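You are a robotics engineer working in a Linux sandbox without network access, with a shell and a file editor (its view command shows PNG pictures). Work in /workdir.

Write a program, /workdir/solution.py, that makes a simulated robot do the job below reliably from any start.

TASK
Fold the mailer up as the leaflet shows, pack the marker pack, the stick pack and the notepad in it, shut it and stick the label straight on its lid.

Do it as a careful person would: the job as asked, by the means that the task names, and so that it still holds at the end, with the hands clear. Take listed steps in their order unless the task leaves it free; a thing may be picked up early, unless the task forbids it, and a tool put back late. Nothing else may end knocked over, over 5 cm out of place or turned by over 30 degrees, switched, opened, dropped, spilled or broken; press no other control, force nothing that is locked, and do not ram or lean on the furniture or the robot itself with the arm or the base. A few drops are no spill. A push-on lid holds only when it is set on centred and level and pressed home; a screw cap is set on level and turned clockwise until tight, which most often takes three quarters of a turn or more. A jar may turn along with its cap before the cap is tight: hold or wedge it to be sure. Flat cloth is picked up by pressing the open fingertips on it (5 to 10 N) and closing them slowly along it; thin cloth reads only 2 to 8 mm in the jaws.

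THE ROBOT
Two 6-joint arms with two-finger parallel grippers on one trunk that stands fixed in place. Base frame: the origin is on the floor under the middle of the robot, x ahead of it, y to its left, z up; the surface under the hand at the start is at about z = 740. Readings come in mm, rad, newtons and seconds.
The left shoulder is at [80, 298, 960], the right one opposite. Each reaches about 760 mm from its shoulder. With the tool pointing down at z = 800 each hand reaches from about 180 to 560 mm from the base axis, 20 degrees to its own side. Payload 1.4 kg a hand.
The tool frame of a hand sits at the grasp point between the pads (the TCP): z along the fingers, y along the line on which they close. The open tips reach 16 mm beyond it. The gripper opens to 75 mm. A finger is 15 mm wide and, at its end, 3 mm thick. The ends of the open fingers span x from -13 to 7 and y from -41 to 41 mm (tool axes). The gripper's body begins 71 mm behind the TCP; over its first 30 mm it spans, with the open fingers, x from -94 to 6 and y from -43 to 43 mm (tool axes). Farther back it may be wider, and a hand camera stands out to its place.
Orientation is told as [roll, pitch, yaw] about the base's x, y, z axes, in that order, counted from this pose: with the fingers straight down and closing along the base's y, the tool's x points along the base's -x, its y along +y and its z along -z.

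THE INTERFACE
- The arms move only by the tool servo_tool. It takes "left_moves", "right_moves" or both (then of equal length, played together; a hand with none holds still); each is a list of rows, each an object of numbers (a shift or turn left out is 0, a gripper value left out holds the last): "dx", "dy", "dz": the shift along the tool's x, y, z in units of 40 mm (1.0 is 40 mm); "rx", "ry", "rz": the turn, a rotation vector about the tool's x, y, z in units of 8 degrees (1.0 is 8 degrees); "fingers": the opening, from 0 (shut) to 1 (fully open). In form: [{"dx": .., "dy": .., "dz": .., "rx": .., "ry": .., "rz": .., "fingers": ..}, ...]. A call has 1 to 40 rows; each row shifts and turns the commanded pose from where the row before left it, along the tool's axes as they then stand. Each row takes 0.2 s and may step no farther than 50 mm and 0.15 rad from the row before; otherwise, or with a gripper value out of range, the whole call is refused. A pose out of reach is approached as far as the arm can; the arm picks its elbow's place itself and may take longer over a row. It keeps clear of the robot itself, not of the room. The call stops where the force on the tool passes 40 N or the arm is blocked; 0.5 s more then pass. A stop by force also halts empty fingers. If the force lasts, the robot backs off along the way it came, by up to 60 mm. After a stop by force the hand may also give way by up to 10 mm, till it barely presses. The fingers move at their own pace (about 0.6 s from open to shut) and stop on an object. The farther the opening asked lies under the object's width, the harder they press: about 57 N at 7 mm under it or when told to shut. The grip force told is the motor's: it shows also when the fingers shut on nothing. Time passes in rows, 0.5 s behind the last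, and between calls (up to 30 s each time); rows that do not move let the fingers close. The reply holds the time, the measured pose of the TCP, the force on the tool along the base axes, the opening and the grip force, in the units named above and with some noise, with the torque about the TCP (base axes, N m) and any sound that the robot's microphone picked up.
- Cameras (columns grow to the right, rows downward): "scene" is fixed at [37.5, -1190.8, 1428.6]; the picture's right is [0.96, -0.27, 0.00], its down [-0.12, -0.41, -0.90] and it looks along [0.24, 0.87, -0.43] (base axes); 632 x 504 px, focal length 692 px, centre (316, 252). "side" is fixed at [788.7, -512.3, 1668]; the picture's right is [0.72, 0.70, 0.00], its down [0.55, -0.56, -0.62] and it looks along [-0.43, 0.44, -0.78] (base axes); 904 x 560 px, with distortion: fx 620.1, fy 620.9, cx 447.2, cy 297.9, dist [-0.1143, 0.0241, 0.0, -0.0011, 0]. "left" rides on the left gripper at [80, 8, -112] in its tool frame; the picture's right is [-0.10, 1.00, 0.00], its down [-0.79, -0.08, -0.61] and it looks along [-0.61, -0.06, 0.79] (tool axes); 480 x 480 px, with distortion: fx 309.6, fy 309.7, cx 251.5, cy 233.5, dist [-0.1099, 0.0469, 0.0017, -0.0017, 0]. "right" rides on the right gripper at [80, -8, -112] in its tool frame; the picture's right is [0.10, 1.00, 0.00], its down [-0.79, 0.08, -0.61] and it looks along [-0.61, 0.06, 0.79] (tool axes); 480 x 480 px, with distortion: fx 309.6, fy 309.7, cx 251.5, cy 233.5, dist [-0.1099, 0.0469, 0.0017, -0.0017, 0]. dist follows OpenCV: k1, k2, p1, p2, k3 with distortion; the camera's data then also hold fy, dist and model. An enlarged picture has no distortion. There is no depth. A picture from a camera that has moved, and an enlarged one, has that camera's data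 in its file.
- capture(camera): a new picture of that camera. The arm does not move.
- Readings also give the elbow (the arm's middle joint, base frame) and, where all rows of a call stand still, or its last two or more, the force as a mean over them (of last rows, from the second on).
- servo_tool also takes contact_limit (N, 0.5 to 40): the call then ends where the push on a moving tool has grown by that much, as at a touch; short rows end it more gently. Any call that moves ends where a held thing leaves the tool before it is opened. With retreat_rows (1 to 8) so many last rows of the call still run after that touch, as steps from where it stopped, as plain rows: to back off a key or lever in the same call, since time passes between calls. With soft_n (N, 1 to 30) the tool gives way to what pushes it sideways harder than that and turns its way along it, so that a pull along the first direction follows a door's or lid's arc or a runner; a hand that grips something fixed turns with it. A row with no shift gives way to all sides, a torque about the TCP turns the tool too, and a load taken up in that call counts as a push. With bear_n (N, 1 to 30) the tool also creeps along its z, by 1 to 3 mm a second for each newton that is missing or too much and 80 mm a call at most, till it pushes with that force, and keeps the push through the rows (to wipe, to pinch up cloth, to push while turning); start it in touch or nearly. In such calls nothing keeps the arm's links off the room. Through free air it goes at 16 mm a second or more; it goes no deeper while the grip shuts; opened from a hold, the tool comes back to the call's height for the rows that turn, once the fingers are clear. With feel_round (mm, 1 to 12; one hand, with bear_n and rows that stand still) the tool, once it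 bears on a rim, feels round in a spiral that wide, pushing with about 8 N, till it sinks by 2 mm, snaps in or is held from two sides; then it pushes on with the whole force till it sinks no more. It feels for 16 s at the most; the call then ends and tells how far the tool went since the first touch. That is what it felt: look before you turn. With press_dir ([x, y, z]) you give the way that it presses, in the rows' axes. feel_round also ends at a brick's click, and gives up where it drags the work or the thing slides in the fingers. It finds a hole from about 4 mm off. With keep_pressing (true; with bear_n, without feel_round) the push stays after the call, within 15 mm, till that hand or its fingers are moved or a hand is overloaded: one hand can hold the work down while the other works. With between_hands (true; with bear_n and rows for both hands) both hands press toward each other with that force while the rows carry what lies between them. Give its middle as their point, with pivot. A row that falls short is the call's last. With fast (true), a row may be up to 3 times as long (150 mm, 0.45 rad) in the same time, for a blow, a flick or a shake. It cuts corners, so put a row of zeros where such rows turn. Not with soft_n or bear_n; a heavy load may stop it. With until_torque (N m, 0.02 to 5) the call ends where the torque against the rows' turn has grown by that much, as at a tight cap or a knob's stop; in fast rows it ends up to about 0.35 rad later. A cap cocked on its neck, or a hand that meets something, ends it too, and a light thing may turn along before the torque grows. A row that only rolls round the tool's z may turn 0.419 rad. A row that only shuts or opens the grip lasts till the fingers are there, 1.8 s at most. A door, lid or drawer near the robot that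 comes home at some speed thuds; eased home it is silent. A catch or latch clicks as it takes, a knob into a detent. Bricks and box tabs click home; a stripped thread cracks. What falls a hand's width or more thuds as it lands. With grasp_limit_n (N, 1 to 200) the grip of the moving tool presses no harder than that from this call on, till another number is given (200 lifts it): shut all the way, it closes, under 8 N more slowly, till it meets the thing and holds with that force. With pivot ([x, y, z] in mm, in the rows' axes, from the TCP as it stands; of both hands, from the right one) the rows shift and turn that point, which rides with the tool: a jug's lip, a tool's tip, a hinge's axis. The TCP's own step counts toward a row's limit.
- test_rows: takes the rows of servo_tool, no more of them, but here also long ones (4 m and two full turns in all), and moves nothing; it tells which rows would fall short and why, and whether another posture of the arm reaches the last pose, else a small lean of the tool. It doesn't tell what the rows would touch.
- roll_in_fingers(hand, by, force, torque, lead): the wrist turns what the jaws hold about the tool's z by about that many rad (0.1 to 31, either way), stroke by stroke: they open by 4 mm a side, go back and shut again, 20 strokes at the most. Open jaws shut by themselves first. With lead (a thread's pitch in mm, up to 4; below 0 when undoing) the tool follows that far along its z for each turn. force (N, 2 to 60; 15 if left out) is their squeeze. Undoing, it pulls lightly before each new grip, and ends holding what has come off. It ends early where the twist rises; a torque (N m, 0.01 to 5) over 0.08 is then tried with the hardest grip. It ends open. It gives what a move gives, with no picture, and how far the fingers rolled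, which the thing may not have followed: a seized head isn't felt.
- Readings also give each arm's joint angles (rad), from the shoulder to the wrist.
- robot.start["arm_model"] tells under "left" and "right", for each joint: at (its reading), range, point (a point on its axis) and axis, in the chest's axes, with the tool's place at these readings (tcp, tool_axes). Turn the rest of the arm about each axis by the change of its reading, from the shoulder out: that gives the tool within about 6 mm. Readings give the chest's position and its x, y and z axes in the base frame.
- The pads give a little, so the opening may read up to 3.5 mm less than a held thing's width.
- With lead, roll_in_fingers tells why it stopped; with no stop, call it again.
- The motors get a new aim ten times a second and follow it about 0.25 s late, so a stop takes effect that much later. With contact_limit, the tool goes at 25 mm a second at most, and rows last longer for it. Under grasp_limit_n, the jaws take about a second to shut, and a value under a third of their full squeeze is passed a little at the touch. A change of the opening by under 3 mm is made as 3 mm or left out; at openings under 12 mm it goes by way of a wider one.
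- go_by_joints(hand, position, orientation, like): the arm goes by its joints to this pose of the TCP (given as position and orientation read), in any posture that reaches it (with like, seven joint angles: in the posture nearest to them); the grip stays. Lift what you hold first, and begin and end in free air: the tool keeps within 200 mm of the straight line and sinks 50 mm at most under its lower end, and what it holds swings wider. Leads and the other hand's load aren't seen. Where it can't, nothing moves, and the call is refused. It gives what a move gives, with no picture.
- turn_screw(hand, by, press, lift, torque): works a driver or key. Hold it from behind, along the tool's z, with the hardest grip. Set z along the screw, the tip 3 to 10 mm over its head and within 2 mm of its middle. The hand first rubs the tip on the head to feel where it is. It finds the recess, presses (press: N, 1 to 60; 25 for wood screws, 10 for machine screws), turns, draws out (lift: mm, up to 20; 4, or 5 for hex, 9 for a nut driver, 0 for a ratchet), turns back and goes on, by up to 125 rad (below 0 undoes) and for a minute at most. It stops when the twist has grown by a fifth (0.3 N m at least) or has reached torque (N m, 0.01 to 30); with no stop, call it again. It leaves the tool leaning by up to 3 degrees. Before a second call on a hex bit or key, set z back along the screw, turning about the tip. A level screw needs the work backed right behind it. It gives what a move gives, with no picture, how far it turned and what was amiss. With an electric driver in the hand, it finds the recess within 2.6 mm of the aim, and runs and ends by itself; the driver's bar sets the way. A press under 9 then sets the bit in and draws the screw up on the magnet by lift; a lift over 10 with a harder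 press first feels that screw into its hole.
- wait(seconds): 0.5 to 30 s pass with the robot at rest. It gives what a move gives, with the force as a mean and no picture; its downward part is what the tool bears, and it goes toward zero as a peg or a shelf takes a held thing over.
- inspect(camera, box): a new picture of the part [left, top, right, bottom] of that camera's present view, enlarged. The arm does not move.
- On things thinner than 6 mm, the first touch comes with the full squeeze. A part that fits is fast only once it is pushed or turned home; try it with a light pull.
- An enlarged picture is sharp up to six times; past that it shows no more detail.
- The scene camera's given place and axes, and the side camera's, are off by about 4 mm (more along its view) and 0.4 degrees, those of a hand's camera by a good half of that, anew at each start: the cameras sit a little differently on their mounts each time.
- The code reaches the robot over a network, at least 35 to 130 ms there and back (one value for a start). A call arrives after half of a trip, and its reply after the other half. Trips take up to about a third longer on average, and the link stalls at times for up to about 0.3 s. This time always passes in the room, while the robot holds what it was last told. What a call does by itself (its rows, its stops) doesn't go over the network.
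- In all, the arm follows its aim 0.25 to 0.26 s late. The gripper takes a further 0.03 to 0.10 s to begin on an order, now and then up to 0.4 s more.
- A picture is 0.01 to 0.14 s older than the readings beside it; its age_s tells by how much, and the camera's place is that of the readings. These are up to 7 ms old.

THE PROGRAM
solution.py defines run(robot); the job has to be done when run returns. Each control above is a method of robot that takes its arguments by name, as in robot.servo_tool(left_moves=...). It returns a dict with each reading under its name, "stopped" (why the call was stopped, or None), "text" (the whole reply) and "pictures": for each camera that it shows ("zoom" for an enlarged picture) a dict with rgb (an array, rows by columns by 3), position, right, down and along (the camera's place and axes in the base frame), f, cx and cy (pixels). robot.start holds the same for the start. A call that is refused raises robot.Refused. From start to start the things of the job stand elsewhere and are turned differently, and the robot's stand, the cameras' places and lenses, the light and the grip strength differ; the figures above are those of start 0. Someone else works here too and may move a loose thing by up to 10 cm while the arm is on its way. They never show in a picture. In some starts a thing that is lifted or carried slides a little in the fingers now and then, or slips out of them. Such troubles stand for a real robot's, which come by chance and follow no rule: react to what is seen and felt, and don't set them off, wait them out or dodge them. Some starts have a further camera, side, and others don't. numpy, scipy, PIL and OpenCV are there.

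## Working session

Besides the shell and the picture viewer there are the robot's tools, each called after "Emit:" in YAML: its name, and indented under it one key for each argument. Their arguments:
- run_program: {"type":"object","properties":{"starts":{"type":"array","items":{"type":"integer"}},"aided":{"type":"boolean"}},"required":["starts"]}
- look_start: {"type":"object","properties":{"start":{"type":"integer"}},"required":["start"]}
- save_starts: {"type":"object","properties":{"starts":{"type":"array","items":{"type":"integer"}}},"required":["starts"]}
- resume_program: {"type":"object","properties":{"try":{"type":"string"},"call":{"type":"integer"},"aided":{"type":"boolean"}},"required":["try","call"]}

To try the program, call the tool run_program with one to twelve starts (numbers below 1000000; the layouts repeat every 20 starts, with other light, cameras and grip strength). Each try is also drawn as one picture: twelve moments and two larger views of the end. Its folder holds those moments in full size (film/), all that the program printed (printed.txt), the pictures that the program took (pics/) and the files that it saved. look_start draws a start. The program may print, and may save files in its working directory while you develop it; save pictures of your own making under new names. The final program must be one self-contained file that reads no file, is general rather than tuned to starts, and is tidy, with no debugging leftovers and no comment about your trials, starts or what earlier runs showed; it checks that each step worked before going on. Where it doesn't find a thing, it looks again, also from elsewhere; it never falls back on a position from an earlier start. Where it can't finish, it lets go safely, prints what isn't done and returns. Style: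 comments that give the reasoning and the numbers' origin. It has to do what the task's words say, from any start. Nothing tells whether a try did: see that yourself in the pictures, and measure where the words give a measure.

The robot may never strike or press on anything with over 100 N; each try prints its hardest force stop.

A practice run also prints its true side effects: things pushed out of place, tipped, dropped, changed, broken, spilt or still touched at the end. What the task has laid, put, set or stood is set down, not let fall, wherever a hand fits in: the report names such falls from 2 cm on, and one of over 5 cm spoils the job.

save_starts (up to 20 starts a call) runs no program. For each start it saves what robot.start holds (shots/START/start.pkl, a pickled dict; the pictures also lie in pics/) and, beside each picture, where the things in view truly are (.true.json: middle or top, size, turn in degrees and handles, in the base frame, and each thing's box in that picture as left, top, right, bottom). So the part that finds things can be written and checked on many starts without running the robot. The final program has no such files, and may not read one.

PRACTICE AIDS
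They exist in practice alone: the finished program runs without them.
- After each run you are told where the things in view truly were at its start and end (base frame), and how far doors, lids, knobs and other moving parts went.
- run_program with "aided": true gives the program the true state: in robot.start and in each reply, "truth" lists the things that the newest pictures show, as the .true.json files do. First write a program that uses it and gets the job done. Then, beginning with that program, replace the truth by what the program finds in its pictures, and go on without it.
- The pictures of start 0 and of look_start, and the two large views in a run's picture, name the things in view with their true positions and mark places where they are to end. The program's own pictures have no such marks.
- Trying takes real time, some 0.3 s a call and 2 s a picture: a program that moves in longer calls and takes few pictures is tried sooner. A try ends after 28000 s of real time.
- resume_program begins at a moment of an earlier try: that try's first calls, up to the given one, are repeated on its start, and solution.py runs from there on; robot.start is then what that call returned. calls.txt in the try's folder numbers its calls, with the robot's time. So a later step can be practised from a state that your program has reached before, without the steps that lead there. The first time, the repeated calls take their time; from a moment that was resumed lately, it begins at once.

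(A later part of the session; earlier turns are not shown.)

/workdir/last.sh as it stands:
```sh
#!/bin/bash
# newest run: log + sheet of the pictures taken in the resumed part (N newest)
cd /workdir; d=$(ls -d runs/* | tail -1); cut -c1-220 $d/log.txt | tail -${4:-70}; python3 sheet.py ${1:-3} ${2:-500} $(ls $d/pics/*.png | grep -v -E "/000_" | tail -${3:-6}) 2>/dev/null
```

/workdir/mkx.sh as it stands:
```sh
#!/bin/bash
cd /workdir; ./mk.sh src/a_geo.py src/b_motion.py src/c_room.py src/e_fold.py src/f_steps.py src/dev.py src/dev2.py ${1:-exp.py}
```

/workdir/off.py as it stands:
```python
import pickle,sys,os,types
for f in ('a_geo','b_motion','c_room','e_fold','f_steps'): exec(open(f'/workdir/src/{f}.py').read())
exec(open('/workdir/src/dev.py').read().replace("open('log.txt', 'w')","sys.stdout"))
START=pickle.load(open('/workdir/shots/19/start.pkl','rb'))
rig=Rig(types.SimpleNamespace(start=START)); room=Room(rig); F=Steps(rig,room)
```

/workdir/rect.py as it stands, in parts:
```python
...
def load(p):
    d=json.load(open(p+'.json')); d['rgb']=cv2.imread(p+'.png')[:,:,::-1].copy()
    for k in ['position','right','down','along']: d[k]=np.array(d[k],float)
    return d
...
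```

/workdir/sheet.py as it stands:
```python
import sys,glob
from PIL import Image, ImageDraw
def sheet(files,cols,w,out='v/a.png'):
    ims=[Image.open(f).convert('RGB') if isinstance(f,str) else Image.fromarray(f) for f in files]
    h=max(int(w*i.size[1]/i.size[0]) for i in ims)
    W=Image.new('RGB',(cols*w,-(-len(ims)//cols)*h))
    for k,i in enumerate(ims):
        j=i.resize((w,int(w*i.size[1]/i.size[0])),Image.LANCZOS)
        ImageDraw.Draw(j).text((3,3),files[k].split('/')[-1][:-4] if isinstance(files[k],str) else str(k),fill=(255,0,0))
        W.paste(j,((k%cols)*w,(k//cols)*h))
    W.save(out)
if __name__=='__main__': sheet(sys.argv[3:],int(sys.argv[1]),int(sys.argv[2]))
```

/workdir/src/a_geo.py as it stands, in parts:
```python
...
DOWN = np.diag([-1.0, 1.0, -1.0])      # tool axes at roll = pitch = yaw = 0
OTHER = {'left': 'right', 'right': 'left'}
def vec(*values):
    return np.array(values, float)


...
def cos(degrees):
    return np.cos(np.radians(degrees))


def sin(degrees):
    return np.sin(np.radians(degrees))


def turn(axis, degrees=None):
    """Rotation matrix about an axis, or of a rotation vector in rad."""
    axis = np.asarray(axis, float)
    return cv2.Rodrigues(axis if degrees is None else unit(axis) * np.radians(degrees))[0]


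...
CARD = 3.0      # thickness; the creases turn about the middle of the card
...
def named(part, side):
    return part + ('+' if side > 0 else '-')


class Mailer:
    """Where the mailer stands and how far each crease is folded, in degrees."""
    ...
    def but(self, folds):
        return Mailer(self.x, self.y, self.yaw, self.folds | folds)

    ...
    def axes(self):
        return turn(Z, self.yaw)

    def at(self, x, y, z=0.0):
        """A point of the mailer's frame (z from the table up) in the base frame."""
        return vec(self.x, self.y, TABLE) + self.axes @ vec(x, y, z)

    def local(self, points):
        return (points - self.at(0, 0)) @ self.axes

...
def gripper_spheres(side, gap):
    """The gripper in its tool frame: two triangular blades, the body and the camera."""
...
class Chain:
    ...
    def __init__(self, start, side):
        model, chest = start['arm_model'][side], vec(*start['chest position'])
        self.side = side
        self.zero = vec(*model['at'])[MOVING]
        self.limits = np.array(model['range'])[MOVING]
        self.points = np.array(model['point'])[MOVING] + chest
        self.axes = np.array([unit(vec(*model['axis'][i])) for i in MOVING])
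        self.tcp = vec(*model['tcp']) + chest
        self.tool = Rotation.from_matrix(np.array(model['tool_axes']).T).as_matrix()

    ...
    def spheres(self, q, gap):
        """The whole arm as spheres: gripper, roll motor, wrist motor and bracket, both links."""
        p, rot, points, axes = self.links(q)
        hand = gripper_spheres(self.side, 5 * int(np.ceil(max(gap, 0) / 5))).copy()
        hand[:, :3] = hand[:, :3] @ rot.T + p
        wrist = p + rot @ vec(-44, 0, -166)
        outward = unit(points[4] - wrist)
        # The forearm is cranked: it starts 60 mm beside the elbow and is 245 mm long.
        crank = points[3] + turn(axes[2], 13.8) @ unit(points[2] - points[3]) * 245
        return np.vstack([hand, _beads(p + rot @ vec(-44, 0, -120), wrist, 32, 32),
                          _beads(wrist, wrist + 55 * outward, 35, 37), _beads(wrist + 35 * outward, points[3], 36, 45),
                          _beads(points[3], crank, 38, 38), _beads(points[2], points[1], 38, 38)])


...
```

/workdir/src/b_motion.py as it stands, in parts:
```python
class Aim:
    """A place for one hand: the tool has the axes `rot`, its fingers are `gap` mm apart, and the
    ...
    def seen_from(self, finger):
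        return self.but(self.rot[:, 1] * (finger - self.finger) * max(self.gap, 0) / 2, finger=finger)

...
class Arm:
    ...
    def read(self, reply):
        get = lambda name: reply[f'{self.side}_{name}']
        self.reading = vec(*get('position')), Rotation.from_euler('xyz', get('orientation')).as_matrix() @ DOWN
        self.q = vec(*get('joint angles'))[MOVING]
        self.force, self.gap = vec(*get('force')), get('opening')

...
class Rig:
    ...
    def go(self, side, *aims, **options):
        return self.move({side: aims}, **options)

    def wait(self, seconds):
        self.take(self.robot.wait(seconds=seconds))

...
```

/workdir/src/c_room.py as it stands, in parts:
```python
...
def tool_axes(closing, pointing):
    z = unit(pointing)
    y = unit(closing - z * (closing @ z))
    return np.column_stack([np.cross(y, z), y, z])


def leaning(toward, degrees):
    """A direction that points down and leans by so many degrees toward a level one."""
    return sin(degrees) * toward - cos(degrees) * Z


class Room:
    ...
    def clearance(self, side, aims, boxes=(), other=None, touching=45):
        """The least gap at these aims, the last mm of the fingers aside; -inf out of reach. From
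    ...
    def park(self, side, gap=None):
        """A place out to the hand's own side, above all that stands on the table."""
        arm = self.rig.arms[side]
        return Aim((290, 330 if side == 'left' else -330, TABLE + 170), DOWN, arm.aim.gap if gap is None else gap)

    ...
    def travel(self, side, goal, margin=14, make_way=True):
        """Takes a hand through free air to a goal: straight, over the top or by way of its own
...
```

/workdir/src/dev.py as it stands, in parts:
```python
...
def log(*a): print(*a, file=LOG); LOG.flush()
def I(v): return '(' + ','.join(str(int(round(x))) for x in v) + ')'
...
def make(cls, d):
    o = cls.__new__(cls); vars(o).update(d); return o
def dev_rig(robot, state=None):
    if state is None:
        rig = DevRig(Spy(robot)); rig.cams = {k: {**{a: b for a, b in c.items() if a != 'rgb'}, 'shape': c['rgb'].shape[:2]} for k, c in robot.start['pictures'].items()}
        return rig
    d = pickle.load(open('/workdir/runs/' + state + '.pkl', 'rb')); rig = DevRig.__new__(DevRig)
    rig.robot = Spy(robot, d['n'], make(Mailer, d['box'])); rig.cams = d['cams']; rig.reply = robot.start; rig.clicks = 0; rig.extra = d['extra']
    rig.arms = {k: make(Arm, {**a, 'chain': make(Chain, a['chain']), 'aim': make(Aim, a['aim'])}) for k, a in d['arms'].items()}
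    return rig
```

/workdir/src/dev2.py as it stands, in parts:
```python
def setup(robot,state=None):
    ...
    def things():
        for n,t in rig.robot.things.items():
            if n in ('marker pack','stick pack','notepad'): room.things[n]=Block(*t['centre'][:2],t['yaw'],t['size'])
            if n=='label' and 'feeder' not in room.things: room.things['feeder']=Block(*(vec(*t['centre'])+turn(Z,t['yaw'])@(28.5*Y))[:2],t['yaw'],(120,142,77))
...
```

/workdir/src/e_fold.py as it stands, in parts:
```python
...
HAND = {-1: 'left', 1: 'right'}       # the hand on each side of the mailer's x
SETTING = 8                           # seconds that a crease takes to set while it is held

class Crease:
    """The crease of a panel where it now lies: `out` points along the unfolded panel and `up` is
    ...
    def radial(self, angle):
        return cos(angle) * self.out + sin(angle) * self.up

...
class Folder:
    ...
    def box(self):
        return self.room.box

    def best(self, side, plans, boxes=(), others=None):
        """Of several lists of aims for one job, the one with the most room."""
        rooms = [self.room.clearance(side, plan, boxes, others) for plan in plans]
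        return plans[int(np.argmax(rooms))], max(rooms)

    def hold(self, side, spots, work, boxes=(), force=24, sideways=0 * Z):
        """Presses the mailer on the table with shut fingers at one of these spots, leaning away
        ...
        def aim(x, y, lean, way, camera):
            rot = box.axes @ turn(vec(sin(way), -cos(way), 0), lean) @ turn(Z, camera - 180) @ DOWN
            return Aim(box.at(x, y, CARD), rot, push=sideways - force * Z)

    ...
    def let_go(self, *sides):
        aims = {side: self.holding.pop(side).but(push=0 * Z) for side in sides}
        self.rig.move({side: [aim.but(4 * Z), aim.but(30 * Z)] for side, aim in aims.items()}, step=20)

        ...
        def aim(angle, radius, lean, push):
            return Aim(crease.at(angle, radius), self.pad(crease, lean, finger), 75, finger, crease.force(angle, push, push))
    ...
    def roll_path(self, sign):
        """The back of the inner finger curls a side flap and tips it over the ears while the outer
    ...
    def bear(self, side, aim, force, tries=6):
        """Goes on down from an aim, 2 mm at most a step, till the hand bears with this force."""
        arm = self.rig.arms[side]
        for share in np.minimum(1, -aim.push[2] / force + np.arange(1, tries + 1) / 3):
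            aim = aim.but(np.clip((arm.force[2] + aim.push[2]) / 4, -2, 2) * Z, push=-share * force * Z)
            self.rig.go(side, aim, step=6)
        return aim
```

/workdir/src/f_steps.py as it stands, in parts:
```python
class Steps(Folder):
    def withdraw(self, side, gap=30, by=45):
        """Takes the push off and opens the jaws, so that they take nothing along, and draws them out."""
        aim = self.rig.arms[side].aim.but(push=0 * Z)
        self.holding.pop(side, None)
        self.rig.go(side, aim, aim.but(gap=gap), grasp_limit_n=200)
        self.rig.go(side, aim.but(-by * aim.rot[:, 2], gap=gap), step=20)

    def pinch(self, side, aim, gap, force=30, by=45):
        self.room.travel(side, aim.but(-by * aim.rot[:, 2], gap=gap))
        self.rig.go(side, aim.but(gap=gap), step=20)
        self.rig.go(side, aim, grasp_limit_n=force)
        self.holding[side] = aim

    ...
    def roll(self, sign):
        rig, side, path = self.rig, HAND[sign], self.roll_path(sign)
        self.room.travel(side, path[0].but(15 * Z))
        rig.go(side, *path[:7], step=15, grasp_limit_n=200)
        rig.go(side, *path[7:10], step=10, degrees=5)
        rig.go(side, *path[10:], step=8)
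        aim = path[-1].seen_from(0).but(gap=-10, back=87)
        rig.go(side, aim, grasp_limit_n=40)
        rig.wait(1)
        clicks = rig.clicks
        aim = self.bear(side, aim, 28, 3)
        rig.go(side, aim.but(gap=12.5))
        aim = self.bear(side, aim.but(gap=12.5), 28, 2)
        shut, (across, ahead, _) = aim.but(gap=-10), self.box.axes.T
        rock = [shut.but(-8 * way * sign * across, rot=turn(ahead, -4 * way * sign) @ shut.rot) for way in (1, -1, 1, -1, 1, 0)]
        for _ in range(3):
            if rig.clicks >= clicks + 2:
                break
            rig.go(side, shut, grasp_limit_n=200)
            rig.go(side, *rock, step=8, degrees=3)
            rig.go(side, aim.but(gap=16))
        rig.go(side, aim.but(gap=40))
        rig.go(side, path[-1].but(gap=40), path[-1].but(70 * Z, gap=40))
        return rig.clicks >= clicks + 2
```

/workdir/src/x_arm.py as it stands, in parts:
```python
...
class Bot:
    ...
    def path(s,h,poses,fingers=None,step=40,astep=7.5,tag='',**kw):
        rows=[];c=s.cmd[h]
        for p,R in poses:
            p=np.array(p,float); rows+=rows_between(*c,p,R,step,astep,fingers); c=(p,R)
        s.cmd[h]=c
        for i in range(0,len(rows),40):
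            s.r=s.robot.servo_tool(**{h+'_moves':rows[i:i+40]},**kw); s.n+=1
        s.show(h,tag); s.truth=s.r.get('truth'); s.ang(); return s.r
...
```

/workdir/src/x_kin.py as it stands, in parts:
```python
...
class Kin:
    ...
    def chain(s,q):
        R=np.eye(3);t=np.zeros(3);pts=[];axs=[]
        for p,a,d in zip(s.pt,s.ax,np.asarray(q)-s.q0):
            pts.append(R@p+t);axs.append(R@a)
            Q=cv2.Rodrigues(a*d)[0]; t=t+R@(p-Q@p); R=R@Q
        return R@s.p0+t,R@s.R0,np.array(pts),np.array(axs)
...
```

Emit:
resume_program:
  try: "057_start19"
  call: 207
  aided: true

```text
start 19: the program ran to its end; ended at 433 s after 25 calls; force stops 0; side effects: wj mailer is still touched; wj mailer right side is still touched; wj mailer right inner is still touched; wj mailer right roll is still touched; picture: runs/058_start19/film.png
truly, at the start (base frame, mm): mailer middle [441.0, 41.0, 741.0], turned -94.0 degrees; marker pack middle [404.0, 420.0, 750.0], turned 45.0 degrees; mailer inside top [445.0, 41.0, 743.0], turned -94.0 degrees; stick pack middle [544.0, 448.0, 750.0], turned 0.0 degrees; notepad middle [583.0, 337.0, 749.0], turned 23.0 degrees; label middle [503.0, -336.0, 815.0], turned -74.0 degrees; mailer right front ear middle [337.0, -81.0, 741.0], turned to -0.0 degrees (shut 90.0, open 0.0); mailer front wall middle [345.0, 48.0, 741.0], turned to 0.0 degrees (shut 90.0, open 0.0); mailer right outer wall middle [432.0, -95.0, 741.0], turned to 0.0 degrees (shut 90.0, open 0.0); mailer right wall top middle [429.0, -131.0, 741.0], turned to 0.0 degrees (shut 90.0, open 0.0); mailer right inner wall middle [427.0, -166.0, 741.0], turned to 0.0 degrees (shut 90.0, open 0.0); mailer left front ear middle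 [355.0, 176.0, 741.0], turned to -0.0 degrees (shut 90.0, open 0.0); mailer right back ear middle [527.0, -94.0, 741.0], turned to 0.0 degrees (shut 90.0, open 0.0); mailer back wall middle [538.0, 34.0, 741.0], turned to -0.0 degrees (shut 90.0, open 0.0); mailer left outer wall middle [451.0, 177.0, 741.0], turned to 0.0 degrees (shut 90.0, open 0.0); mailer left wall top middle [453.0, 212.0, 741.0], turned to 0.0 degrees (shut 90.0, open 0.0)
truly, at the end (base frame, mm): mailer middle [379.0, 51.0, 741.0], turned -89.0 degrees; marker pack middle [404.0, 420.0, 750.0], turned 45.0 degrees; mailer inside top [383.0, 51.0, 743.0], turned -89.0 degrees; stick pack middle [544.0, 448.0, 750.0], turned 0.0 degrees; notepad middle [583.0, 337.0, 749.0], turned 23.0 degrees; label middle [503.0, -336.0, 815.0], turned -74.0 degrees; mailer right back ear middle [417.0, -49.0, 774.0], turned to 90.0 degrees (shut 90.0, open 0.0); mailer right outer wall middle [380.0, -52.0, 774.0], turned to 90.4 degrees (shut 90.0, open 0.0); mailer right inner wall middle [380.0, -46.0, 776.0], turned to 100.4 degrees (shut 90.0, open 0.0); mailer right wall top middle [380.0, -48.0, 807.0], turned to 79.9 degrees (shut 90.0, open 0.0); mailer right front ear middle [344.0, -49.0, 774.0], turned to 90.0 degrees (shut 90.0, open 0.0); mailer front wall middle [314.0, 50.0, 774.0], turned to 88.1 degrees (shut 90.0, open 0.0); mailer left inner wall middle [378.0, 147.0, 776.0], turned to 97.9 degrees (shut 90.0, open 0.0); mailer back wall middle [445.0, 52.0, 774.0], turned to 87.4 degrees (shut 90.0, open 0.0); mailer left outer wall middle [378.0, 154.0, 774.0], turned to 89.6 degrees (shut 90.0, open 0.0); mailer left front ear middle [342.0, 151.0, 774.0], turned to 89.6 degrees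 (shut 90.0, open 0.0)
truly, parts that move: mailer right front ear turns from 90 (shut) to 0 (open) degrees: -0 at the start, -0 to 92.1 on the way, 90 at the end; mailer front wall turns from 90 (shut) to 0 (open) degrees: 0 at the start, 0 to 88.1 on the way, 88.1 at the end; mailer right outer wall turns from 90 (shut) to 0 (open) degrees: 0 at the start, 0 to 90.5 on the way, 90.4 at the end; mailer right wall top turns from 90 (shut) to 0 (open) degrees: 0 at the start, 0 to 79.9 on the way, 79.9 at the end; mailer right inner wall turns from 90 (shut) to 0 (open) degrees: 0 at the start, 0 to 132.3 on the way, 100.4 at the end; mailer left front ear turns from 90 (shut) to 0 (open) degrees: -0 at the start, -0 to 90.4 on the way, 89.6 at the end; mailer right back ear turns from 90 (shut) to 0 (open) degrees: 0 at the start, 0 to 93.3 on the way, 90 at the end; mailer back wall turns from 90 (shut) to 0 (open) degrees: -0 at the start, -0 to 87.4 on the way, 87.4 at the end
```

```bash
cd /workdir && ./last.sh 2 600 4 70
```

```text
held room 11
#217 squeezed 90.5 56.7 122.7 tab x 96.83 z 3.79 [98.8 41.3 36.7] lean 1.3 F (4,-3,8) o8.3 g53 
=== saved x at call 217: [381,52,-88] front=88 back=87 frontE+=90 backE+=90 outer+=90 top+=57 inner+=123 frontE-=90 backE-=90 outer-=90 top-=81 inner-=98
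#219 limit 6 90.4 58.4 120.3 tab x 95.91 z 3.63 [98.9 41.5 36.7] lean 1.3 F (0,-1,7) o9.4 g6 
#220  f10 90.4 59.0 120.0 tab x 96.22 z 3.57 [99.3 40.5 35.8] lean 1.2 F (-3,3,5) o9.3 g6 
#221  f20 90.4 59.9 119.7 tab x 96.86 z 3.47 [99.3 34.8 26. ] lean 1.0 F (-1,3,8) o9.4 g5 
#222  f28 90.4 61.2 118.4 tab x 96.79 z 3.33 [101.4  30.6  19.6] lean 0.8 F (-2,2,15) o9.1 g4 
#223  f28 90.1 65.9 113.9 tab x 96.77 z 2.85 [102.1  30.5  18.3] lean 0.6 F (0,-2,22) o9.3 g5 
#224  f34 89.9 72.2 107.9 tab x 96.85 z 2.15 [103.6  28.6  13.9] lean -0.1 F (-1,2,24) o9.4 g6 
#225  f34 89.8 74.1 106.0 tab x 96.79 z 1.94 [104.2  28.1  12. ] lean -0.2 F (-2,-1,28) o9.4 g6 
#228 limit 12 90.4 70.2 109.8 tab x 96.81 z 2.33 [98.1 35.2 24.7] lean 0.8 F (-2,4,-8) o9.4 g9 
#229  f10 90.4 70.1 109.9 tab x 96.81 z 2.34 [99.5 34.2 22. ] lean 0.6 F (1,-2,11) o9.4 g10 
#230  f20 90.4 70.1 109.9 tab x 96.81 z 2.34 [101.2  33.   20. ] lean 0.6 F (-2,0,13) o9.3 g9 
#231  f28 90.4 77.4 102.9 tab x 96.92 z 1.48 [102.4  30.7  16. ] lean -0.1 F (0,-3,23) o9.4 g10 
#232  f28 90.4 79.9 100.4 tab x 96.86 z 1.18 [103.4  30.1  14.6] lean -0.3 F (0,-1,27) o9.4 g11 heard: click, click
```

```bash
cd /workdir && python3 - <<'E'
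s=open('src/f_steps.py').read()
i=s.index("        aim = path[-1].seen_from(0).but(gap=-10, back=87)")
s=s[:i]+'''        aim = path[-1].seen_from(0).but(gap=-10, back=87)
        rig.go(side, aim, grasp_limit_n=40)
        rig.wait(1)
        return self.seat(sign, aim)

    def seat(self, sign, aim):
        """The jaws keep the tabs over their slots, but so lightly that the inner wall can glide
        down when the gripper's body presses on the roll. Rocking helps it over the friction."""
        rig, side, (across, ahead, _) = self.rig, HAND[sign], self.box.axes.T
        clicks = rig.clicks + 2
        for force, grip in ((30, 10), (34, 10), (34, 20), (34, 6)):
            rig.go(side, aim, grasp_limit_n=grip)
            pressed = self.bear(side, aim, force)
            if rig.clicks < clicks:
                rig.go(side, *[pressed.but(-8 * way * sign * across, rot=turn(ahead, -4 * way * sign) @ aim.rot)
                               for way in (1, -1, 1, 0)], step=8, degrees=3)
            if rig.clicks >= clicks:
                break
        rig.go(side, pressed.but(gap=17), grasp_limit_n=200)
        pressed = self.bear(side, pressed.but(gap=17), 35, 3)
        rig.go(side, aim.but(gap=17), aim.but(gap=36), aim.but(70 * Z, gap=36))
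        return rig.clicks >= clicks
'''
open('src/f_steps.py','w').write(s)
E
cat > exp.py <<'E'
def run(robot):
    rig,room,F,look,save=setup(robot,'052_start19/state_f'); T=rig.robot.box; L,R='left','right'
    T.folds['back']=87; box=look(); rig.verbose=False
    seat=F.seat
    def logged(*a):
        rig.verbose=True; ok=seat(*a); rig.verbose=False; return ok
    F.seat=logged
    if not F.roll(-1): return
    F.withdraw(R,24,70); F.look(); save('g')
    F.hold(L,[(-20,0)],F.roll_path(1),force=18)
    ok=F.roll(1); F.let_go(L); room.travel(L,room.park(L)); room.travel(R,room.park(R)); F.look(); save('h')
E
./mkx.sh
```

```text
built
```

Emit:
resume_program:
  try: "052_start19"
  call: 186
  aided: true

```text
start 19: the program ran to its end; ended at 448 s after 60 calls; force stops 0; side effects: none; picture: runs/059_start19/film.png
truly, at the start (base frame, mm): mailer middle [441.0, 41.0, 741.0], turned -94.0 degrees; marker pack middle [404.0, 420.0, 750.0], turned 45.0 degrees; mailer inside top [445.0, 41.0, 743.0], turned -94.0 degrees; stick pack middle [544.0, 448.0, 750.0], turned 0.0 degrees; notepad middle [583.0, 337.0, 749.0], turned 23.0 degrees; label middle [503.0, -336.0, 815.0], turned -74.0 degrees; mailer right front ear middle [337.0, -81.0, 741.0], turned to -0.0 degrees (shut 90.0, open 0.0); mailer front wall middle [345.0, 48.0, 741.0], turned to 0.0 degrees (shut 90.0, open 0.0); mailer right outer wall middle [432.0, -95.0, 741.0], turned to 0.0 degrees (shut 90.0, open 0.0); mailer right wall top middle [429.0, -131.0, 741.0], turned to 0.0 degrees (shut 90.0, open 0.0); mailer right inner wall middle [427.0, -166.0, 741.0], turned to 0.0 degrees (shut 90.0, open 0.0); mailer left front ear middle [355.0, 176.0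, 741.0], turned to -0.0 degrees (shut 90.0, open 0.0); mailer right back ear middle [527.0, -94.0, 741.0], turned to 0.0 degrees (shut 90.0, open 0.0); mailer back wall middle [538.0, 34.0, 741.0], turned to -0.0 degrees (shut 90.0, open 0.0); mailer left outer wall middle [451.0, 177.0, 741.0], turned to 0.0 degrees (shut 90.0, open 0.0); mailer left wall top middle [453.0, 212.0, 741.0], turned to 0.0 degrees (shut 90.0, open 0.0)
truly, at the end (base frame, mm): mailer middle [379.0, 51.0, 741.0], turned -86.0 degrees; marker pack middle [404.0, 420.0, 750.0], turned 45.0 degrees; mailer inside top [383.0, 51.0, 743.0], turned -86.0 degrees; stick pack middle [544.0, 448.0, 750.0], turned 0.0 degrees; notepad middle [583.0, 337.0, 749.0], turned 23.0 degrees; label middle [503.0, -336.0, 815.0], turned -74.0 degrees; mailer left lid wing middle [438.0, 171.0, 870.0], turned to 0.8 degrees (shut 90.0, open 0.0); mailer left wall top middle [373.0, 151.0, 807.0], turned to 87.1 degrees (shut 90.0, open 0.0); mailer left front ear middle [337.0, 148.0, 773.0], turned to 89.6 degrees (shut 90.0, open 0.0); mailer left outer wall middle [373.0, 154.0, 774.0], turned to 89.6 degrees (shut 90.0, open 0.0); mailer left inner wall middle [373.0, 147.0, 775.0], turned to 92.3 degrees (shut 90.0, open 0.0); mailer left back ear middle [408.0, 153.0, 773.0], turned to 89.6 degrees (shut 90.0, open 0.0); label feeder middle [542.0, -325.0, 777.0], turned -74.0 degrees; mailer tuck flap middle [449.0, 55.0, 960.0], turned to 0.0 degrees (shut 90.0, open 0.0); mailer right lid wing middle [453.0, -61.0, 870.0], turned to 0.7 degrees (shut 90.0, open 0.0); mailer right wall top middle [386.0, -49.0, 806.0], turned to 91.3 degrees (shut 90.0, open 0.0)
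truly, parts that move: mailer right front ear turns from 90 (shut) to 0 (open) degrees: -0 at the start, -0 to 92.3 on the way, 89.6 at the end; mailer front wall turns from 90 (shut) to 0 (open) degrees: 0 at the start, 0 to 89.3 on the way, 89.3 at the end; mailer right outer wall turns from 90 (shut) to 0 (open) degrees: 0 at the start, 0 to 90.5 on the way, 89.6 at the end; mailer right wall top turns from 90 (shut) to 0 (open) degrees: 0 at the start, 0 to 92 on the way, 91.3 at the end; mailer right inner wall turns from 90 (shut) to 0 (open) degrees: 0 at the start, 0 to 126.5 on the way, 88.1 at the end; mailer left front ear turns from 90 (shut) to 0 (open) degrees: -0 at the start, -0 to 90.3 on the way, 89.6 at the end; mailer right back ear turns from 90 (shut) to 0 (open) degrees: 0 at the start, 0 to 93.2 on the way, 89.6 at the end; mailer back wall turns from 90 (shut) to 0 (open) degrees: -0 at the start, -0 to 89.2 on the way, 89.2 at the end
```

```bash
cd /workdir && ./last.sh 2 600 2 70
```

```text
STOP: stopped in row 3 (left hand): the held thing left the tool; the commanded pose is now the measured one
#195  l(-96,39,36) e(4,7,7) F(2,1,5) o8    > at=(379,54,-88,0) front=88 back=87 frontE+=92 backE+=92 outer+=23 top+=8 inner+=33 wing+=1 frontE-=90 backE-=90 outer-=90 top-=57 inner-=122 wing-=1
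#196  l(-96,38,35) e(4,7,4) F(5,5,2) o8    > top-=58
#197  l(-97,35,31) e(2,3,3) F(1,-3,22) o8    > inner-=121
#198  l(-98,34,29) e(2,2,0) F(-1,-4,21) o8    > top-=59
#199  l(-99,32,26) e(0,0,-1) F(0,-6,27) o8    > inner-=120
#200  l(-100,30,26) e(0,0,0) F(-1,-10,34) o8    > at=(379,54,-89,0)
#201  l(-100,31,27) e(0,1,0) F(3,-4,23) o8    > 
#202  l(-98,31,21) e(1,-5,-6) F(4,7,8) o10   heard: click, click > at=(376,54,-87,0) top-=88 inner-=93
#203  l(-95,30,20) e(4,-7,-7) F(3,5,13) o16    > top-=87 inner-=92
#204  l(-97,28,16) e(2,-9,-9) F(3,2,24) o16    > top-=88
#205  l(-96,28,15) e(2,-9,-8) F(-2,-6,39) o16    > 
#206  l(-96,28,17) e(3,-8,-7) F(2,4,23) o16    > 
#207  l(-92,39,102) e(7,3,3) F(0,0,-2) o36    > top-=87
#210 snap > at=(381,53,-85,0)
#211 snap > 
=== saved g at call 211: [381,53,-85] front=88 back=87 frontE+=92 backE+=92 outer+=23 top+=8 inner+=33 frontE-=90 backE-=90 outer-=90 top-=87 inner-=92
held room 10
#222  r(98,38,34) e(-2,4,5) F(1,-2,7) o8    > frontE+=90 backE+=90 outer+=90 top+=58 inner+=122
#223  r(98,37,33) e(-2,3,2) F(2,-1,7) o8    > 
#224  r(100,35,30) e(0,1,0) F(3,-6,21) o8    > inner+=121
#225  r(102,33,27) e(1,-1,-3) F(2,-5,23) o8    > top+=59
#226  r(103,31,23) e(3,-3,-5) F(3,-6,27) o8    > 
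#227  r(103,31,23) e(3,-3,-5) F(3,-5,28) o8    > inner+=120
#228  r(103,31,23) e(3,-3,-4) F(3,-6,29) o8    > 
#229  r(100,29,17) e(2,-8,-10) F(-2,3,12) o9    > at=(380,51,-86,0) top+=76 inner+=104
#230  r(98,32,24) e(0,-5,-5) F(-1,2,-8) o9    > at=(379,51,-86,0) top+=73 inner+=107
#231  r(98,31,21) e(0,-7,-6) F(0,-1,9) o9    > 
#232  r(100,29,17) e(2,-8,-9) F(-1,-2,22) o9    > top+=75 inner+=105
#233  r(104,26,12) e(6,-12,-15) F(-2,1,24) o9    > top+=79 inner+=101
#234  r(104,25,10) e(6,-13,-14) F(0,-1,27) o9   heard: click, click > front=89 back=89 top+=80 inner+=100
#235  r(104,25,9) e(6,-13,-13) F(1,-4,34) o9    > 
#236  r(104,25,9) e(6,-13,-13) F(0,-3,32) o9    > 
#237  r(101,26,10) e(3,-12,-13) F(-2,-1,26) o17    > top+=88 inner+=93
#238  r(102,26,8) e(4,-12,-12) F(-2,-6,33) o17    > top+=92 inner+=88
#239  r(102,26,8) e(4,-12,-12) F(0,-6,34) o17    > 
#240  r(102,26,8) e(4,-12,-12) F(-1,-5,35) o17    > 
#241  r(94,37,100) e(-4,0,1) F(-1,-1,-2) o36    > top+=91
#245 snap > lid=-1
#246 snap > 
=== saved h at call 246: [379,51,-86] front=89 back=89 lid=-1 frontE+=90 backE+=90 outer+=90 top+=91 inner+=88 frontE-=90 backE-=90 outer-=90 top-=87 inner-=92
```

View /workdir/v/a.png

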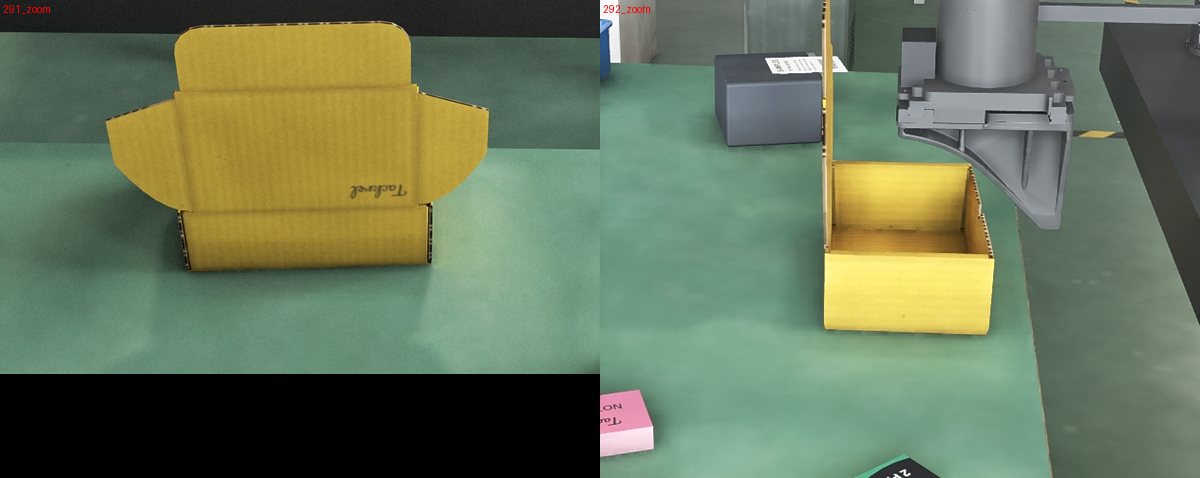

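```bash
cd /workdir && python3 - <<'E'
s=open('src/f_steps.py').read()
s=s.replace('''            rig.go(side, aim, grasp_limit_n=grip)
''','''            rig.go(side, aim, grasp_limit_n=grip)
            rig.wait(1)
''')
open('src/f_steps.py','w').write(s)
import json,glob,collections
sz=collections.defaultdict(set)
for f in glob.glob('shots/*/pics/*.true.json')+glob.glob('shots/*/*.true.json'):
    d=json.load(open(f)); 
    for t in (d if isinstance(d,list) else d.get('things',d)):
        if t['name'] in ('marker pack','stick pack','notepad','mailer inside','label','mailer','label feeder'): sz[t['name']].add(tuple(t.get('size',())))
        if t['name']=='mailer inside': z=t
        if t['name']=='label': l=t
        if t['name']=='stick pack': k=t
print(dict(sz)); print(z); print(l); print(k)
E
ls start0/pics
```

```text
{'mailer': {(206.0, 128.0, 3.0)}, 'marker pack': {(140.0, 40.0, 20.0)}, 'mailer inside': {(162.0, 101.0)}, 'stick pack': {(90.0, 42.0, 21.0)}, 'notepad': {(76.0, 50.0, 18.0)}, 'label': {(60.0, 85.0, 0.0)}, 'label feeder': {(120.0, 118.0, 75.0)}}
{'name': 'mailer inside', 'top': [387.0, 50.0, 743.0], 'size': [162.0, 101.0], 'yaw': -91.0}
{'name': 'label', 'centre': [478.0, -359.0, 815.0], 'size': [60.0, 85.0, 0.0], 'yaw': -59.0, 'tilt': 0, 'foot_top_z': [814.0, 816.0]}
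{'name': 'stick pack', 'centre': [503.0, 534.0, 750.0], 'size': [90.0, 42.0, 21.0], 'yaw': -147.0, 'tilt': 0, 'foot_top_z': [740.0, 761.0], 'box': [241, 264, 293, 309]}
000_left.json
000_left.png
000_right.json
000_right.png
000_scene.json
000_scene.png
000_side.json
000_side.png
```

View /workdir/start0/pics/000_side.png

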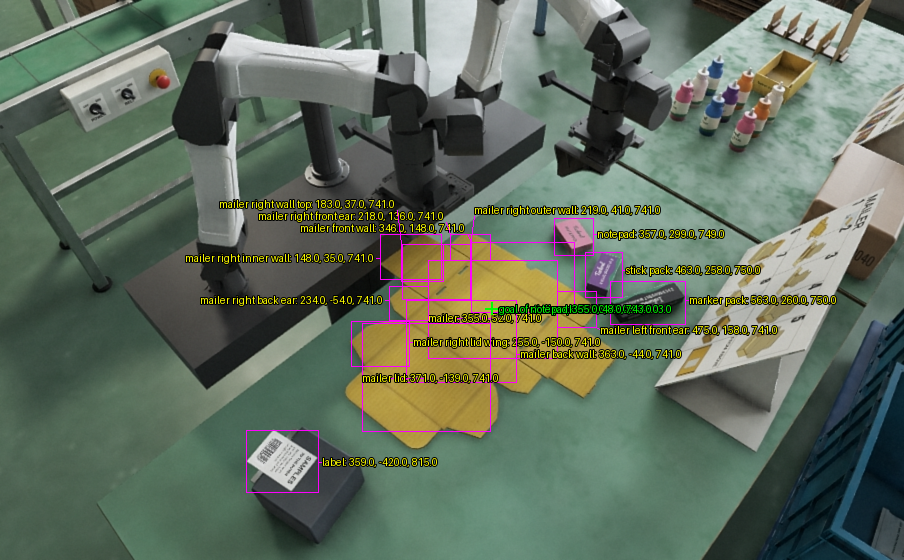

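```bash
cd /workdir && cat > t1.py <<'E'
from off import *
TRAY={'front':89,'back':89,**{k+m:90 for k in ('front ear','back ear','outer','top','inner') for m in '+-'}}
for pos in ((379,51),(400,-20),(365,140)):
  box=Mailer(*pos,-90,TRAY); room.box=box
  print(pos)
  for side,sg in (('left',-1),('right',1)):
    for slant in (90,60,30,0):
      for finger in (1,-1):
        cr=Crease(box,'flap',sg*(45 if slant>70 else 66)); s=''
        for a in range(0,171,10):
            rot=tool_axes(finger*cr.radial(a+90), cos(slant)*(-sg*box.axes[:,0])-sin(slant)*cr.radial(a))
            aim=Aim(cr.at(a,40)+16*rot[:,2],rot,0)
            c=room.clearance(side,[aim],[box.but({'flap':a})],touching=70)
            s+='.' if c==-np.inf else 'x' if c<0 else 'o' if c<8 else '#'
        if s.strip('.'): print(' ',side,slant,finger,s)
E
python3 t1.py
```

```text
(379, 51)
  left 90 1 .#...####.........
  left 90 -1 .########.........
  left 60 1 #########.........
  left 60 -1 #########.........
  left 30 1 #######oo.........
  left 30 -1 #########.........
  right 90 1 ..########........
  right 90 -1 ........##........
  right 60 1 #########.........
  right 60 -1 ...######.........
  right 30 1 #########.........
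  right 30 -1 ...####oo.........
  right 0 1 #########.........
  right 0 -1 .......xxxxxxxxxxx
(400, -20)
  left 90 1 .......##.........
  left 90 -1 ..########........
  left 60 1 #########.........
  left 60 -1 #########.........
  left 30 1 #######ooo........
  left 30 -1 #########.........
  left 0 1 .......xxxxxxxxxxx
  left 0 -1 ##########........
  right 90 1 ..########........
  right 90 -1 ......###.........
  right 60 1 #########.........
  right 60 -1 #########.........
  right 30 1 #########.........
  right 30 -1 #######ooo........
  right 0 1 #########.........
  right 0 -1 .......xxxxxxxxxxx
(365, 140)
  left 90 1 ########..........
  left 90 -1 #########.........
  left 60 1 #########.........
  left 60 -1 ########..........
  left 30 1 #######oo.........
  left 30 -1 #########.........
  right 90 1 ....######........
  right 90 -1 ........##........
  right 60 1 ##########........
  right 60 -1 ......####........
  right 30 1 ##########........
  right 30 -1 ......#ooo........
  right 0 1 ###########.......
  right 0 -1 .......xxxxxxxxxxx
```

```bash
cd /workdir && cat > t1.py <<'E'
from off import *
TRAY={'front':89,'back':89,**{k+m:90 for k in ('front ear','back ear','outer','top','inner') for m in '+-'}}
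ch=lambda c:'.' if c==-np.inf else 'x' if c<0 else 'o' if c<8 else '#'
for pos in ((379,51),(400,-20),(365,140)):
  box=Mailer(*pos,-90,TRAY|{'flap':100}); room.box=box; bx,by,_=box.axes.T
  print(pos)
  for side,sg in (('left',-1),('right',1)):
    for pitch in (40,55,70,85):
      out=''
      for yaw in (0,20):
       for finger in (1,-1):
        cr=Crease(box,named('wing',sg),197); s=''
        for a in (-14,20,50,80,110,135,160):
            rot=turn(Z,-sg*yaw)@tool_axes(-finger*by, leaning(-sg*bx,pitch))
            aim=Aim(cr.at(a,44),rot,60 if a<130 else 35 if a<150 else 18,finger)
            s+=ch(room.clearance(side,[aim],[box.but({named('wing',sg):a})],touching=60))
        out+=f'  y{yaw} f{finger} cam{"up" if rot[2,0]>0 else "dn"} {s}'
      print(' ',side,pitch,out)
  # flap squeeze from above
  for side,sg in (('left',-1),('right',1)):
    out=''
    for pitch in (0,25,45):
      for lean in (0,15):
        out+=f' p{pitch}l{lean}:'
        for finger in (1,-1):
          rot=turn(bx,lean)@tool_axes(-finger*by, leaning(-sg*bx,pitch))
          out+=''.join(ch(room.clearance(side,[Aim(box.at(0,20,z),rot,52,finger)],[box],touching=70)) for z in (205,150))+'|'
    print(' ',side,out)
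E
python3 t1.py
```

```text
(379, 51)
  left 40   y0 f1 camup #####ox  y0 f-1 camdn #####xx  y20 f1 camup ####...  y20 f-1 camdn #####xx
  left 55   y0 f1 camup ######o  y0 f-1 camdn #####ox  y20 f1 camup ###....  y20 f-1 camdn #####ox
  left 70   y0 f1 camup #######  y0 f-1 camdn ######o  y20 f1 camup ##.....  y20 f-1 camdn ######x
  left 85   y0 f1 camup ...####  y0 f-1 camdn ....###  y20 f1 camup .......  y20 f-1 camdn #######
  right 40   y0 f1 camdn #####xx  y0 f-1 camup #####..  y20 f1 camdn #####xx  y20 f-1 camup .......
  right 55   y0 f1 camdn #####ox  y0 f-1 camup #####..  y20 f1 camdn #####ox  y20 f-1 camup .......
  right 70   y0 f1 camdn ######o  y0 f-1 camup ###....  y20 f1 camdn ######x  y20 f-1 camup .......
  right 85   y0 f1 camdn #######  y0 f-1 camup .......  y20 f1 camdn #######  y20 f-1 camup .......
  left  p0l0:..|.#| p0l15:..|##| p25l0:#o|##| p25l15:#x|##| p45l0:#x|#o| p45l15:#x|##|
  right  p0l0:..|..| p0l15:.#|..| p25l0:##|..| p25l15:##|..| p45l0:#o|..| p45l15:##|..|
(400, -20)
  left 40   y0 f1 camup #####ox  y0 f-1 camdn #####xx  y20 f1 camup .......  y20 f-1 camdn #####xx
  left 55   y0 f1 camup ######o  y0 f-1 camdn #####ox  y20 f1 camup .......  y20 f-1 camdn #####ox
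  left 70   y0 f1 camup #####..  y0 f-1 camdn ######o  y20 f1 camup .......  y20 f-1 camdn ######x
  left 85   y0 f1 camup .##....  y0 f-1 camdn #######  y20 f1 camup .......  y20 f-1 camdn #######
  right 40   y0 f1 camdn #####xx  y0 f-1 camup #####ox  y20 f1 camdn #####xx  y20 f-1 camup ##.....
  right 55   y0 f1 camdn #####ox  y0 f-1 camup ######o  y20 f1 camdn #####ox  y20 f-1 camup .......
  right 70   y0 f1 camdn ######o  y0 f-1 camup #######  y20 f1 camdn ######x  y20 f-1 camup .......
  right 85   y0 f1 camdn ...####  y0 f-1 camup ..##...  y20 f1 camdn #######  y20 f-1 camup .......
  left  p0l0:..|..| p0l15:..|.#| p25l0:..|##| p25l15:..|##| p45l0:..|#o| p45l15:..|##|
  right  p0l0:..|..| p0l15:##|..| p25l0:##|#o| p25l15:##|..| p45l0:#o|#x| p45l15:##|#x|
(365, 140)
  left 40   y0 f1 camup #####ox  y0 f-1 camdn #####xx  y20 f1 camup #####ox  y20 f-1 camdn #####xx
  left 55   y0 f1 camup ######o  y0 f-1 camdn #####ox  y20 f1 camup ######o  y20 f-1 camdn #####ox
  left 70   y0 f1 camup ...####  y0 f-1 camdn ......o  y20 f1 camup #######  y20 f-1 camdn ######x
  left 85   y0 f1 camup .......  y0 f-1 camdn .......  y20 f1 camup #####..  y20 f-1 camdn ...####
  right 40   y0 f1 camdn #####xx  y0 f-1 camup .......  y20 f1 camdn #####xx  y20 f-1 camup .......
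  right 55   y0 f1 camdn #####ox  y0 f-1 camup .......  y20 f1 camdn #####ox  y20 f-1 camup .......
  right 70   y0 f1 camdn ######o  y0 f-1 camup .......  y20 f1 camdn ######x  y20 f-1 camup .......
  right 85   y0 f1 camdn #######  y0 f-1 camup .......  y20 f1 camdn #######  y20 f-1 camup .......
  left  p0l0:##|##| p0l15:##|##| p25l0:#o|##| p25l15:#x|##| p45l0:#x|#o| p45l15:#x|##|
  right  p0l0:..|..| p0l15:..|..| p25l0:..|..| p25l15:##|..| p45l0:#o|..| p45l15:##|..|
```

```bash
cd /workdir && python3 - <<'E'
s=open('src/a_geo.py').read()
s=s.replace('''        self.side = side
        self.zero''','''        self.side, self.load = side, np.zeros((0, 4))        # load: spheres of what the jaws carry
        self.zero''')
s=s.replace('''        hand = gripper_spheres(self.side, 5 * int(np.ceil(max(gap, 0) / 5))).copy()
''','''        hand = np.vstack([self.load, gripper_spheres(self.side, 5 * int(np.ceil(max(gap, 0) / 5)))])
''')
open('src/a_geo.py','w').write(s)
s=open('src/dev.py').read()
s=s.replace("make(Chain, a['chain'])","make(Chain, {'load': np.zeros((0, 4)), **a['chain']})")
open('src/dev.py','w').write(s)
E
cat > src/g_lid.py <<'E'


class Lid(Steps):
    def grips(self, thing, pitches=(0, 20, -20, 35, -35)):
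        """Aims that take a pack across its width, the fingertips 12 mm below its top."""
        return [Aim(thing.at(0, 0, thing.size[2] - 12), thing.axes @ turn(Z, yaw) @ turn(Y, pitch) @ DOWN, thing.size[1] + 26)
                for pitch in pitches for yaw in (0, 180)]

    def carry(self, side, name, plans):
        """Moves a pack by the plan (grip, place) with the most room."""
        rig, room, arm = self.rig, self.room, self.rig.arms[side]
        thing = room.things.pop(name)
        above = lambda aim: aim.but(75 * Z)
        (grip, place, *_), _ = self.best(side, [[grip, place, above(grip), above(place)] for grip, place in plans], [self.box])
        room.things[name] = thing
        room.travel(side, grip.but(40 * Z))
        del room.things[name]
        rig.go(side, grip, step=15)
        rig.go(side, grip.but(gap=-10), grasp_limit_n=12)
        rig.wait(1)
        width = thing.size[1]
        lattice = [thing.at(x, y, thing.size[2] / 2) for x in np.linspace(-1, 1, 7) * (thing.size[0] / 2 - 8) for y in (10 - width / 2, width / 2 - 10)]
        arm.chain.load = np.c_[(lattice - grip.tcp) @ grip.rot, np.full(14, 12)]
        held = lambda aim: aim.but(gap=-10)
        rig.go(side, held(grip.but(40 * Z)), step=15, carrying=True)
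        room.travel(side, held(above(place)))
        rig.go(side, held(place.but(10 * Z)), held(place), step=15, carrying=True)
        arm.chain.load = np.zeros((0, 4))
        rig.go(side, place.but(gap=width + 7), grasp_limit_n=200)
        rig.go(side, place.but(-80 * place.rot[:, 2], gap=width + 7), step=20)

    def pack(self, name, y, z, lean):
        box, thing = self.box, self.room.things[name]
        plans = []
        for grip, yaw in itertools.product(self.grips(thing), (0, 180)):
            rot = box.axes @ turn(X, lean) @ turn(Z, yaw) @ thing.axes.T @ grip.rot
            plans.append((grip, Aim(box.at(0, y, z + thing.size[2] - 12 + abs(sin(lean)) * thing.size[1] / 2), rot, thing.size[1] + 7)))
        self.carry('left', name, plans)

    def clamp(self, side, work, boxes=()):
        """Pinches the rolled wall on the hand's side and presses the tray on the table."""
        box, (across, ahead, _) = self.box, self.box.axes.T
        plans = [[Aim(box.at(SIGN[side] * 100, y, 46), tool_axes(-across, leaning(ahead, pitch)), 30)]
                 for y in (-40, -25) for pitch in (15, 26, 36)]
        (aim,), self.held_room = self.best(side, plans, [box, *boxes], self.rig.arms[OTHER[side]].room(work))
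        self.pinch(side, aim.but(gap=-10), 34, 40)
        self.holding[side] = self.bear(side, aim.but(gap=-10), 12, 3)

    def wing_paths(self, sign, gap):
        """From the side, the near finger sweeps a wing from behind to past square. By then the far
        finger lies behind the lid, so that shutting the jaws folds the wing on."""
        crease, plans = Crease(self.box, named('wing', sign), 192), []
        for pitch, yaw, finger in itertools.product((55, 68, 80), (0, 15), (1, -1)):
            rot = turn(Z, -sign * yaw) @ turn(crease.up, 0) @ tool_axes(finger * crease.up, leaning(-crease.out, pitch))
            aim = lambda out, up, opening: Aim(crease.origin + out * crease.out + up * crease.up, rot, opening, finger)
            plans.append([aim(85, -18, 30), aim(46, -16, 30), aim(45, 0, 30), aim(40, 19, 36), aim(28, 34, 48), aim(10, 43, 56),
                          aim(-10, 44, 56), aim(-26, 40, 50), aim(-26, gap - CARD / 2, gap)])
        return plans

    def wing(self, sign, gap=20):
        rig, side = self.rig, HAND[sign]
        path, _ = self.best(side, self.wing_paths(sign, gap), [self.box])
        self.clamp(OTHER[side], path)
        self.room.travel(side, path[0])
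        rig.go(side, *path[1:], step=12, grasp_limit_n=200)
        rig.wait(SETTING)
        rig.go(side, path[-2], path[-3], path[-4], path[-4].but(-70 * path[0].rot[:, 2]), step=20)
        self.withdraw(OTHER[side], 34)

    def flap_paths(self, sign):
        """The jaws take the tuck flap down to its crease and turn it as far as the wrist goes;
        then the upper finger alone pushes it on."""
        crease, plans = Crease(self.box, 'flap', 0), []
        inward = -sign * self.box.axes[:, 0]
        for slant, finger in itertools.product((15, 30, 42), (1, -1)):
            rot = lambda angle: tool_axes(-finger * crease.radial(angle + 90), sin(slant) * inward - cos(slant) * crease.radial(angle))
            on = lambda angle, radius: crease.at(angle, radius) + CARD / 2 * crease.radial(angle - 90)
            plans.append([Aim(crease.at(angle, 20), rot(max(angle, 8)), -10) for angle in (0, 20, 40, 60, 80)]
                         + [Aim(on(angle, radius), rot(tilt), 45, finger, crease.force(angle, 0, 3))
                            for angle, radius, tilt in ((82, 30, 78), (100, 38, 70), (120, 42, 62), (142, 42, 55))])
        return plans

    def squeeze_paths(self, sign):
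        """From above, the near finger ploughs the flap down while the far one goes behind the lid."""
        crease, plans = Crease(self.box, 'flap', 0), []
        inward = -sign * self.box.axes[:, 0]
        for pitch, lean, finger in itertools.product((0, 20, 35), (0, 12), (1, -1)):
            rot = turn(crease.axis, lean) @ tool_axes(finger * crease.up, sin(pitch) * inward - cos(pitch) * crease.out)
            aim = lambda out, up, opening: Aim(crease.origin + out * crease.out + up * crease.up, rot, opening, finger)
            plans.append([aim(30, 46, 58), aim(-10, 44, 56), aim(-38, 42, 54), aim(-38, 8, 10)])
        return plans
E
python3 - <<'E'
import re
p='/workdir/'
s=open(p+'src/e_fold.py').read()
s=s.replace("SETTING = 8 ","SIGN = {'left': -1, 'right': 1}\nSETTING = 8 ")
open(p+'src/e_fold.py','w').write(s)
for f,a,b in (('mkx.sh','src/f_steps.py','src/f_steps.py src/g_lid.py'),('off.py',"'f_steps')","'f_steps','g_lid')"),('off.py','F=Steps','F=Lid'),('src/dev2.py','F=Steps','F=Lid')):
    s=open(p+f).read().replace(a,b); open(p+f,'w').write(s)
E
cat > exp.py <<'E'
def run(robot):
    rig,room,F,look,save=setup(robot,'059_start19/state_h'); T=rig.robot.box; L,R='left','right'
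    look()
    F.pack('marker pack',30,3,12); F.pack('stick pack',-23,3,-4); F.pack('notepad',2,24,0)
    room.travel(L,room.park(L)); F.look()
    for n in ('marker pack','stick pack','notepad'):
        t=rig.robot.things[n]; log(n,I(T.local(vec(*t['centre']))),round(t['yaw']-T.yaw),t['tilt']); rig.robot.things.pop(n); room.things.pop(n,None)
    save('i')
E
./mkx.sh
```

```text
built
```

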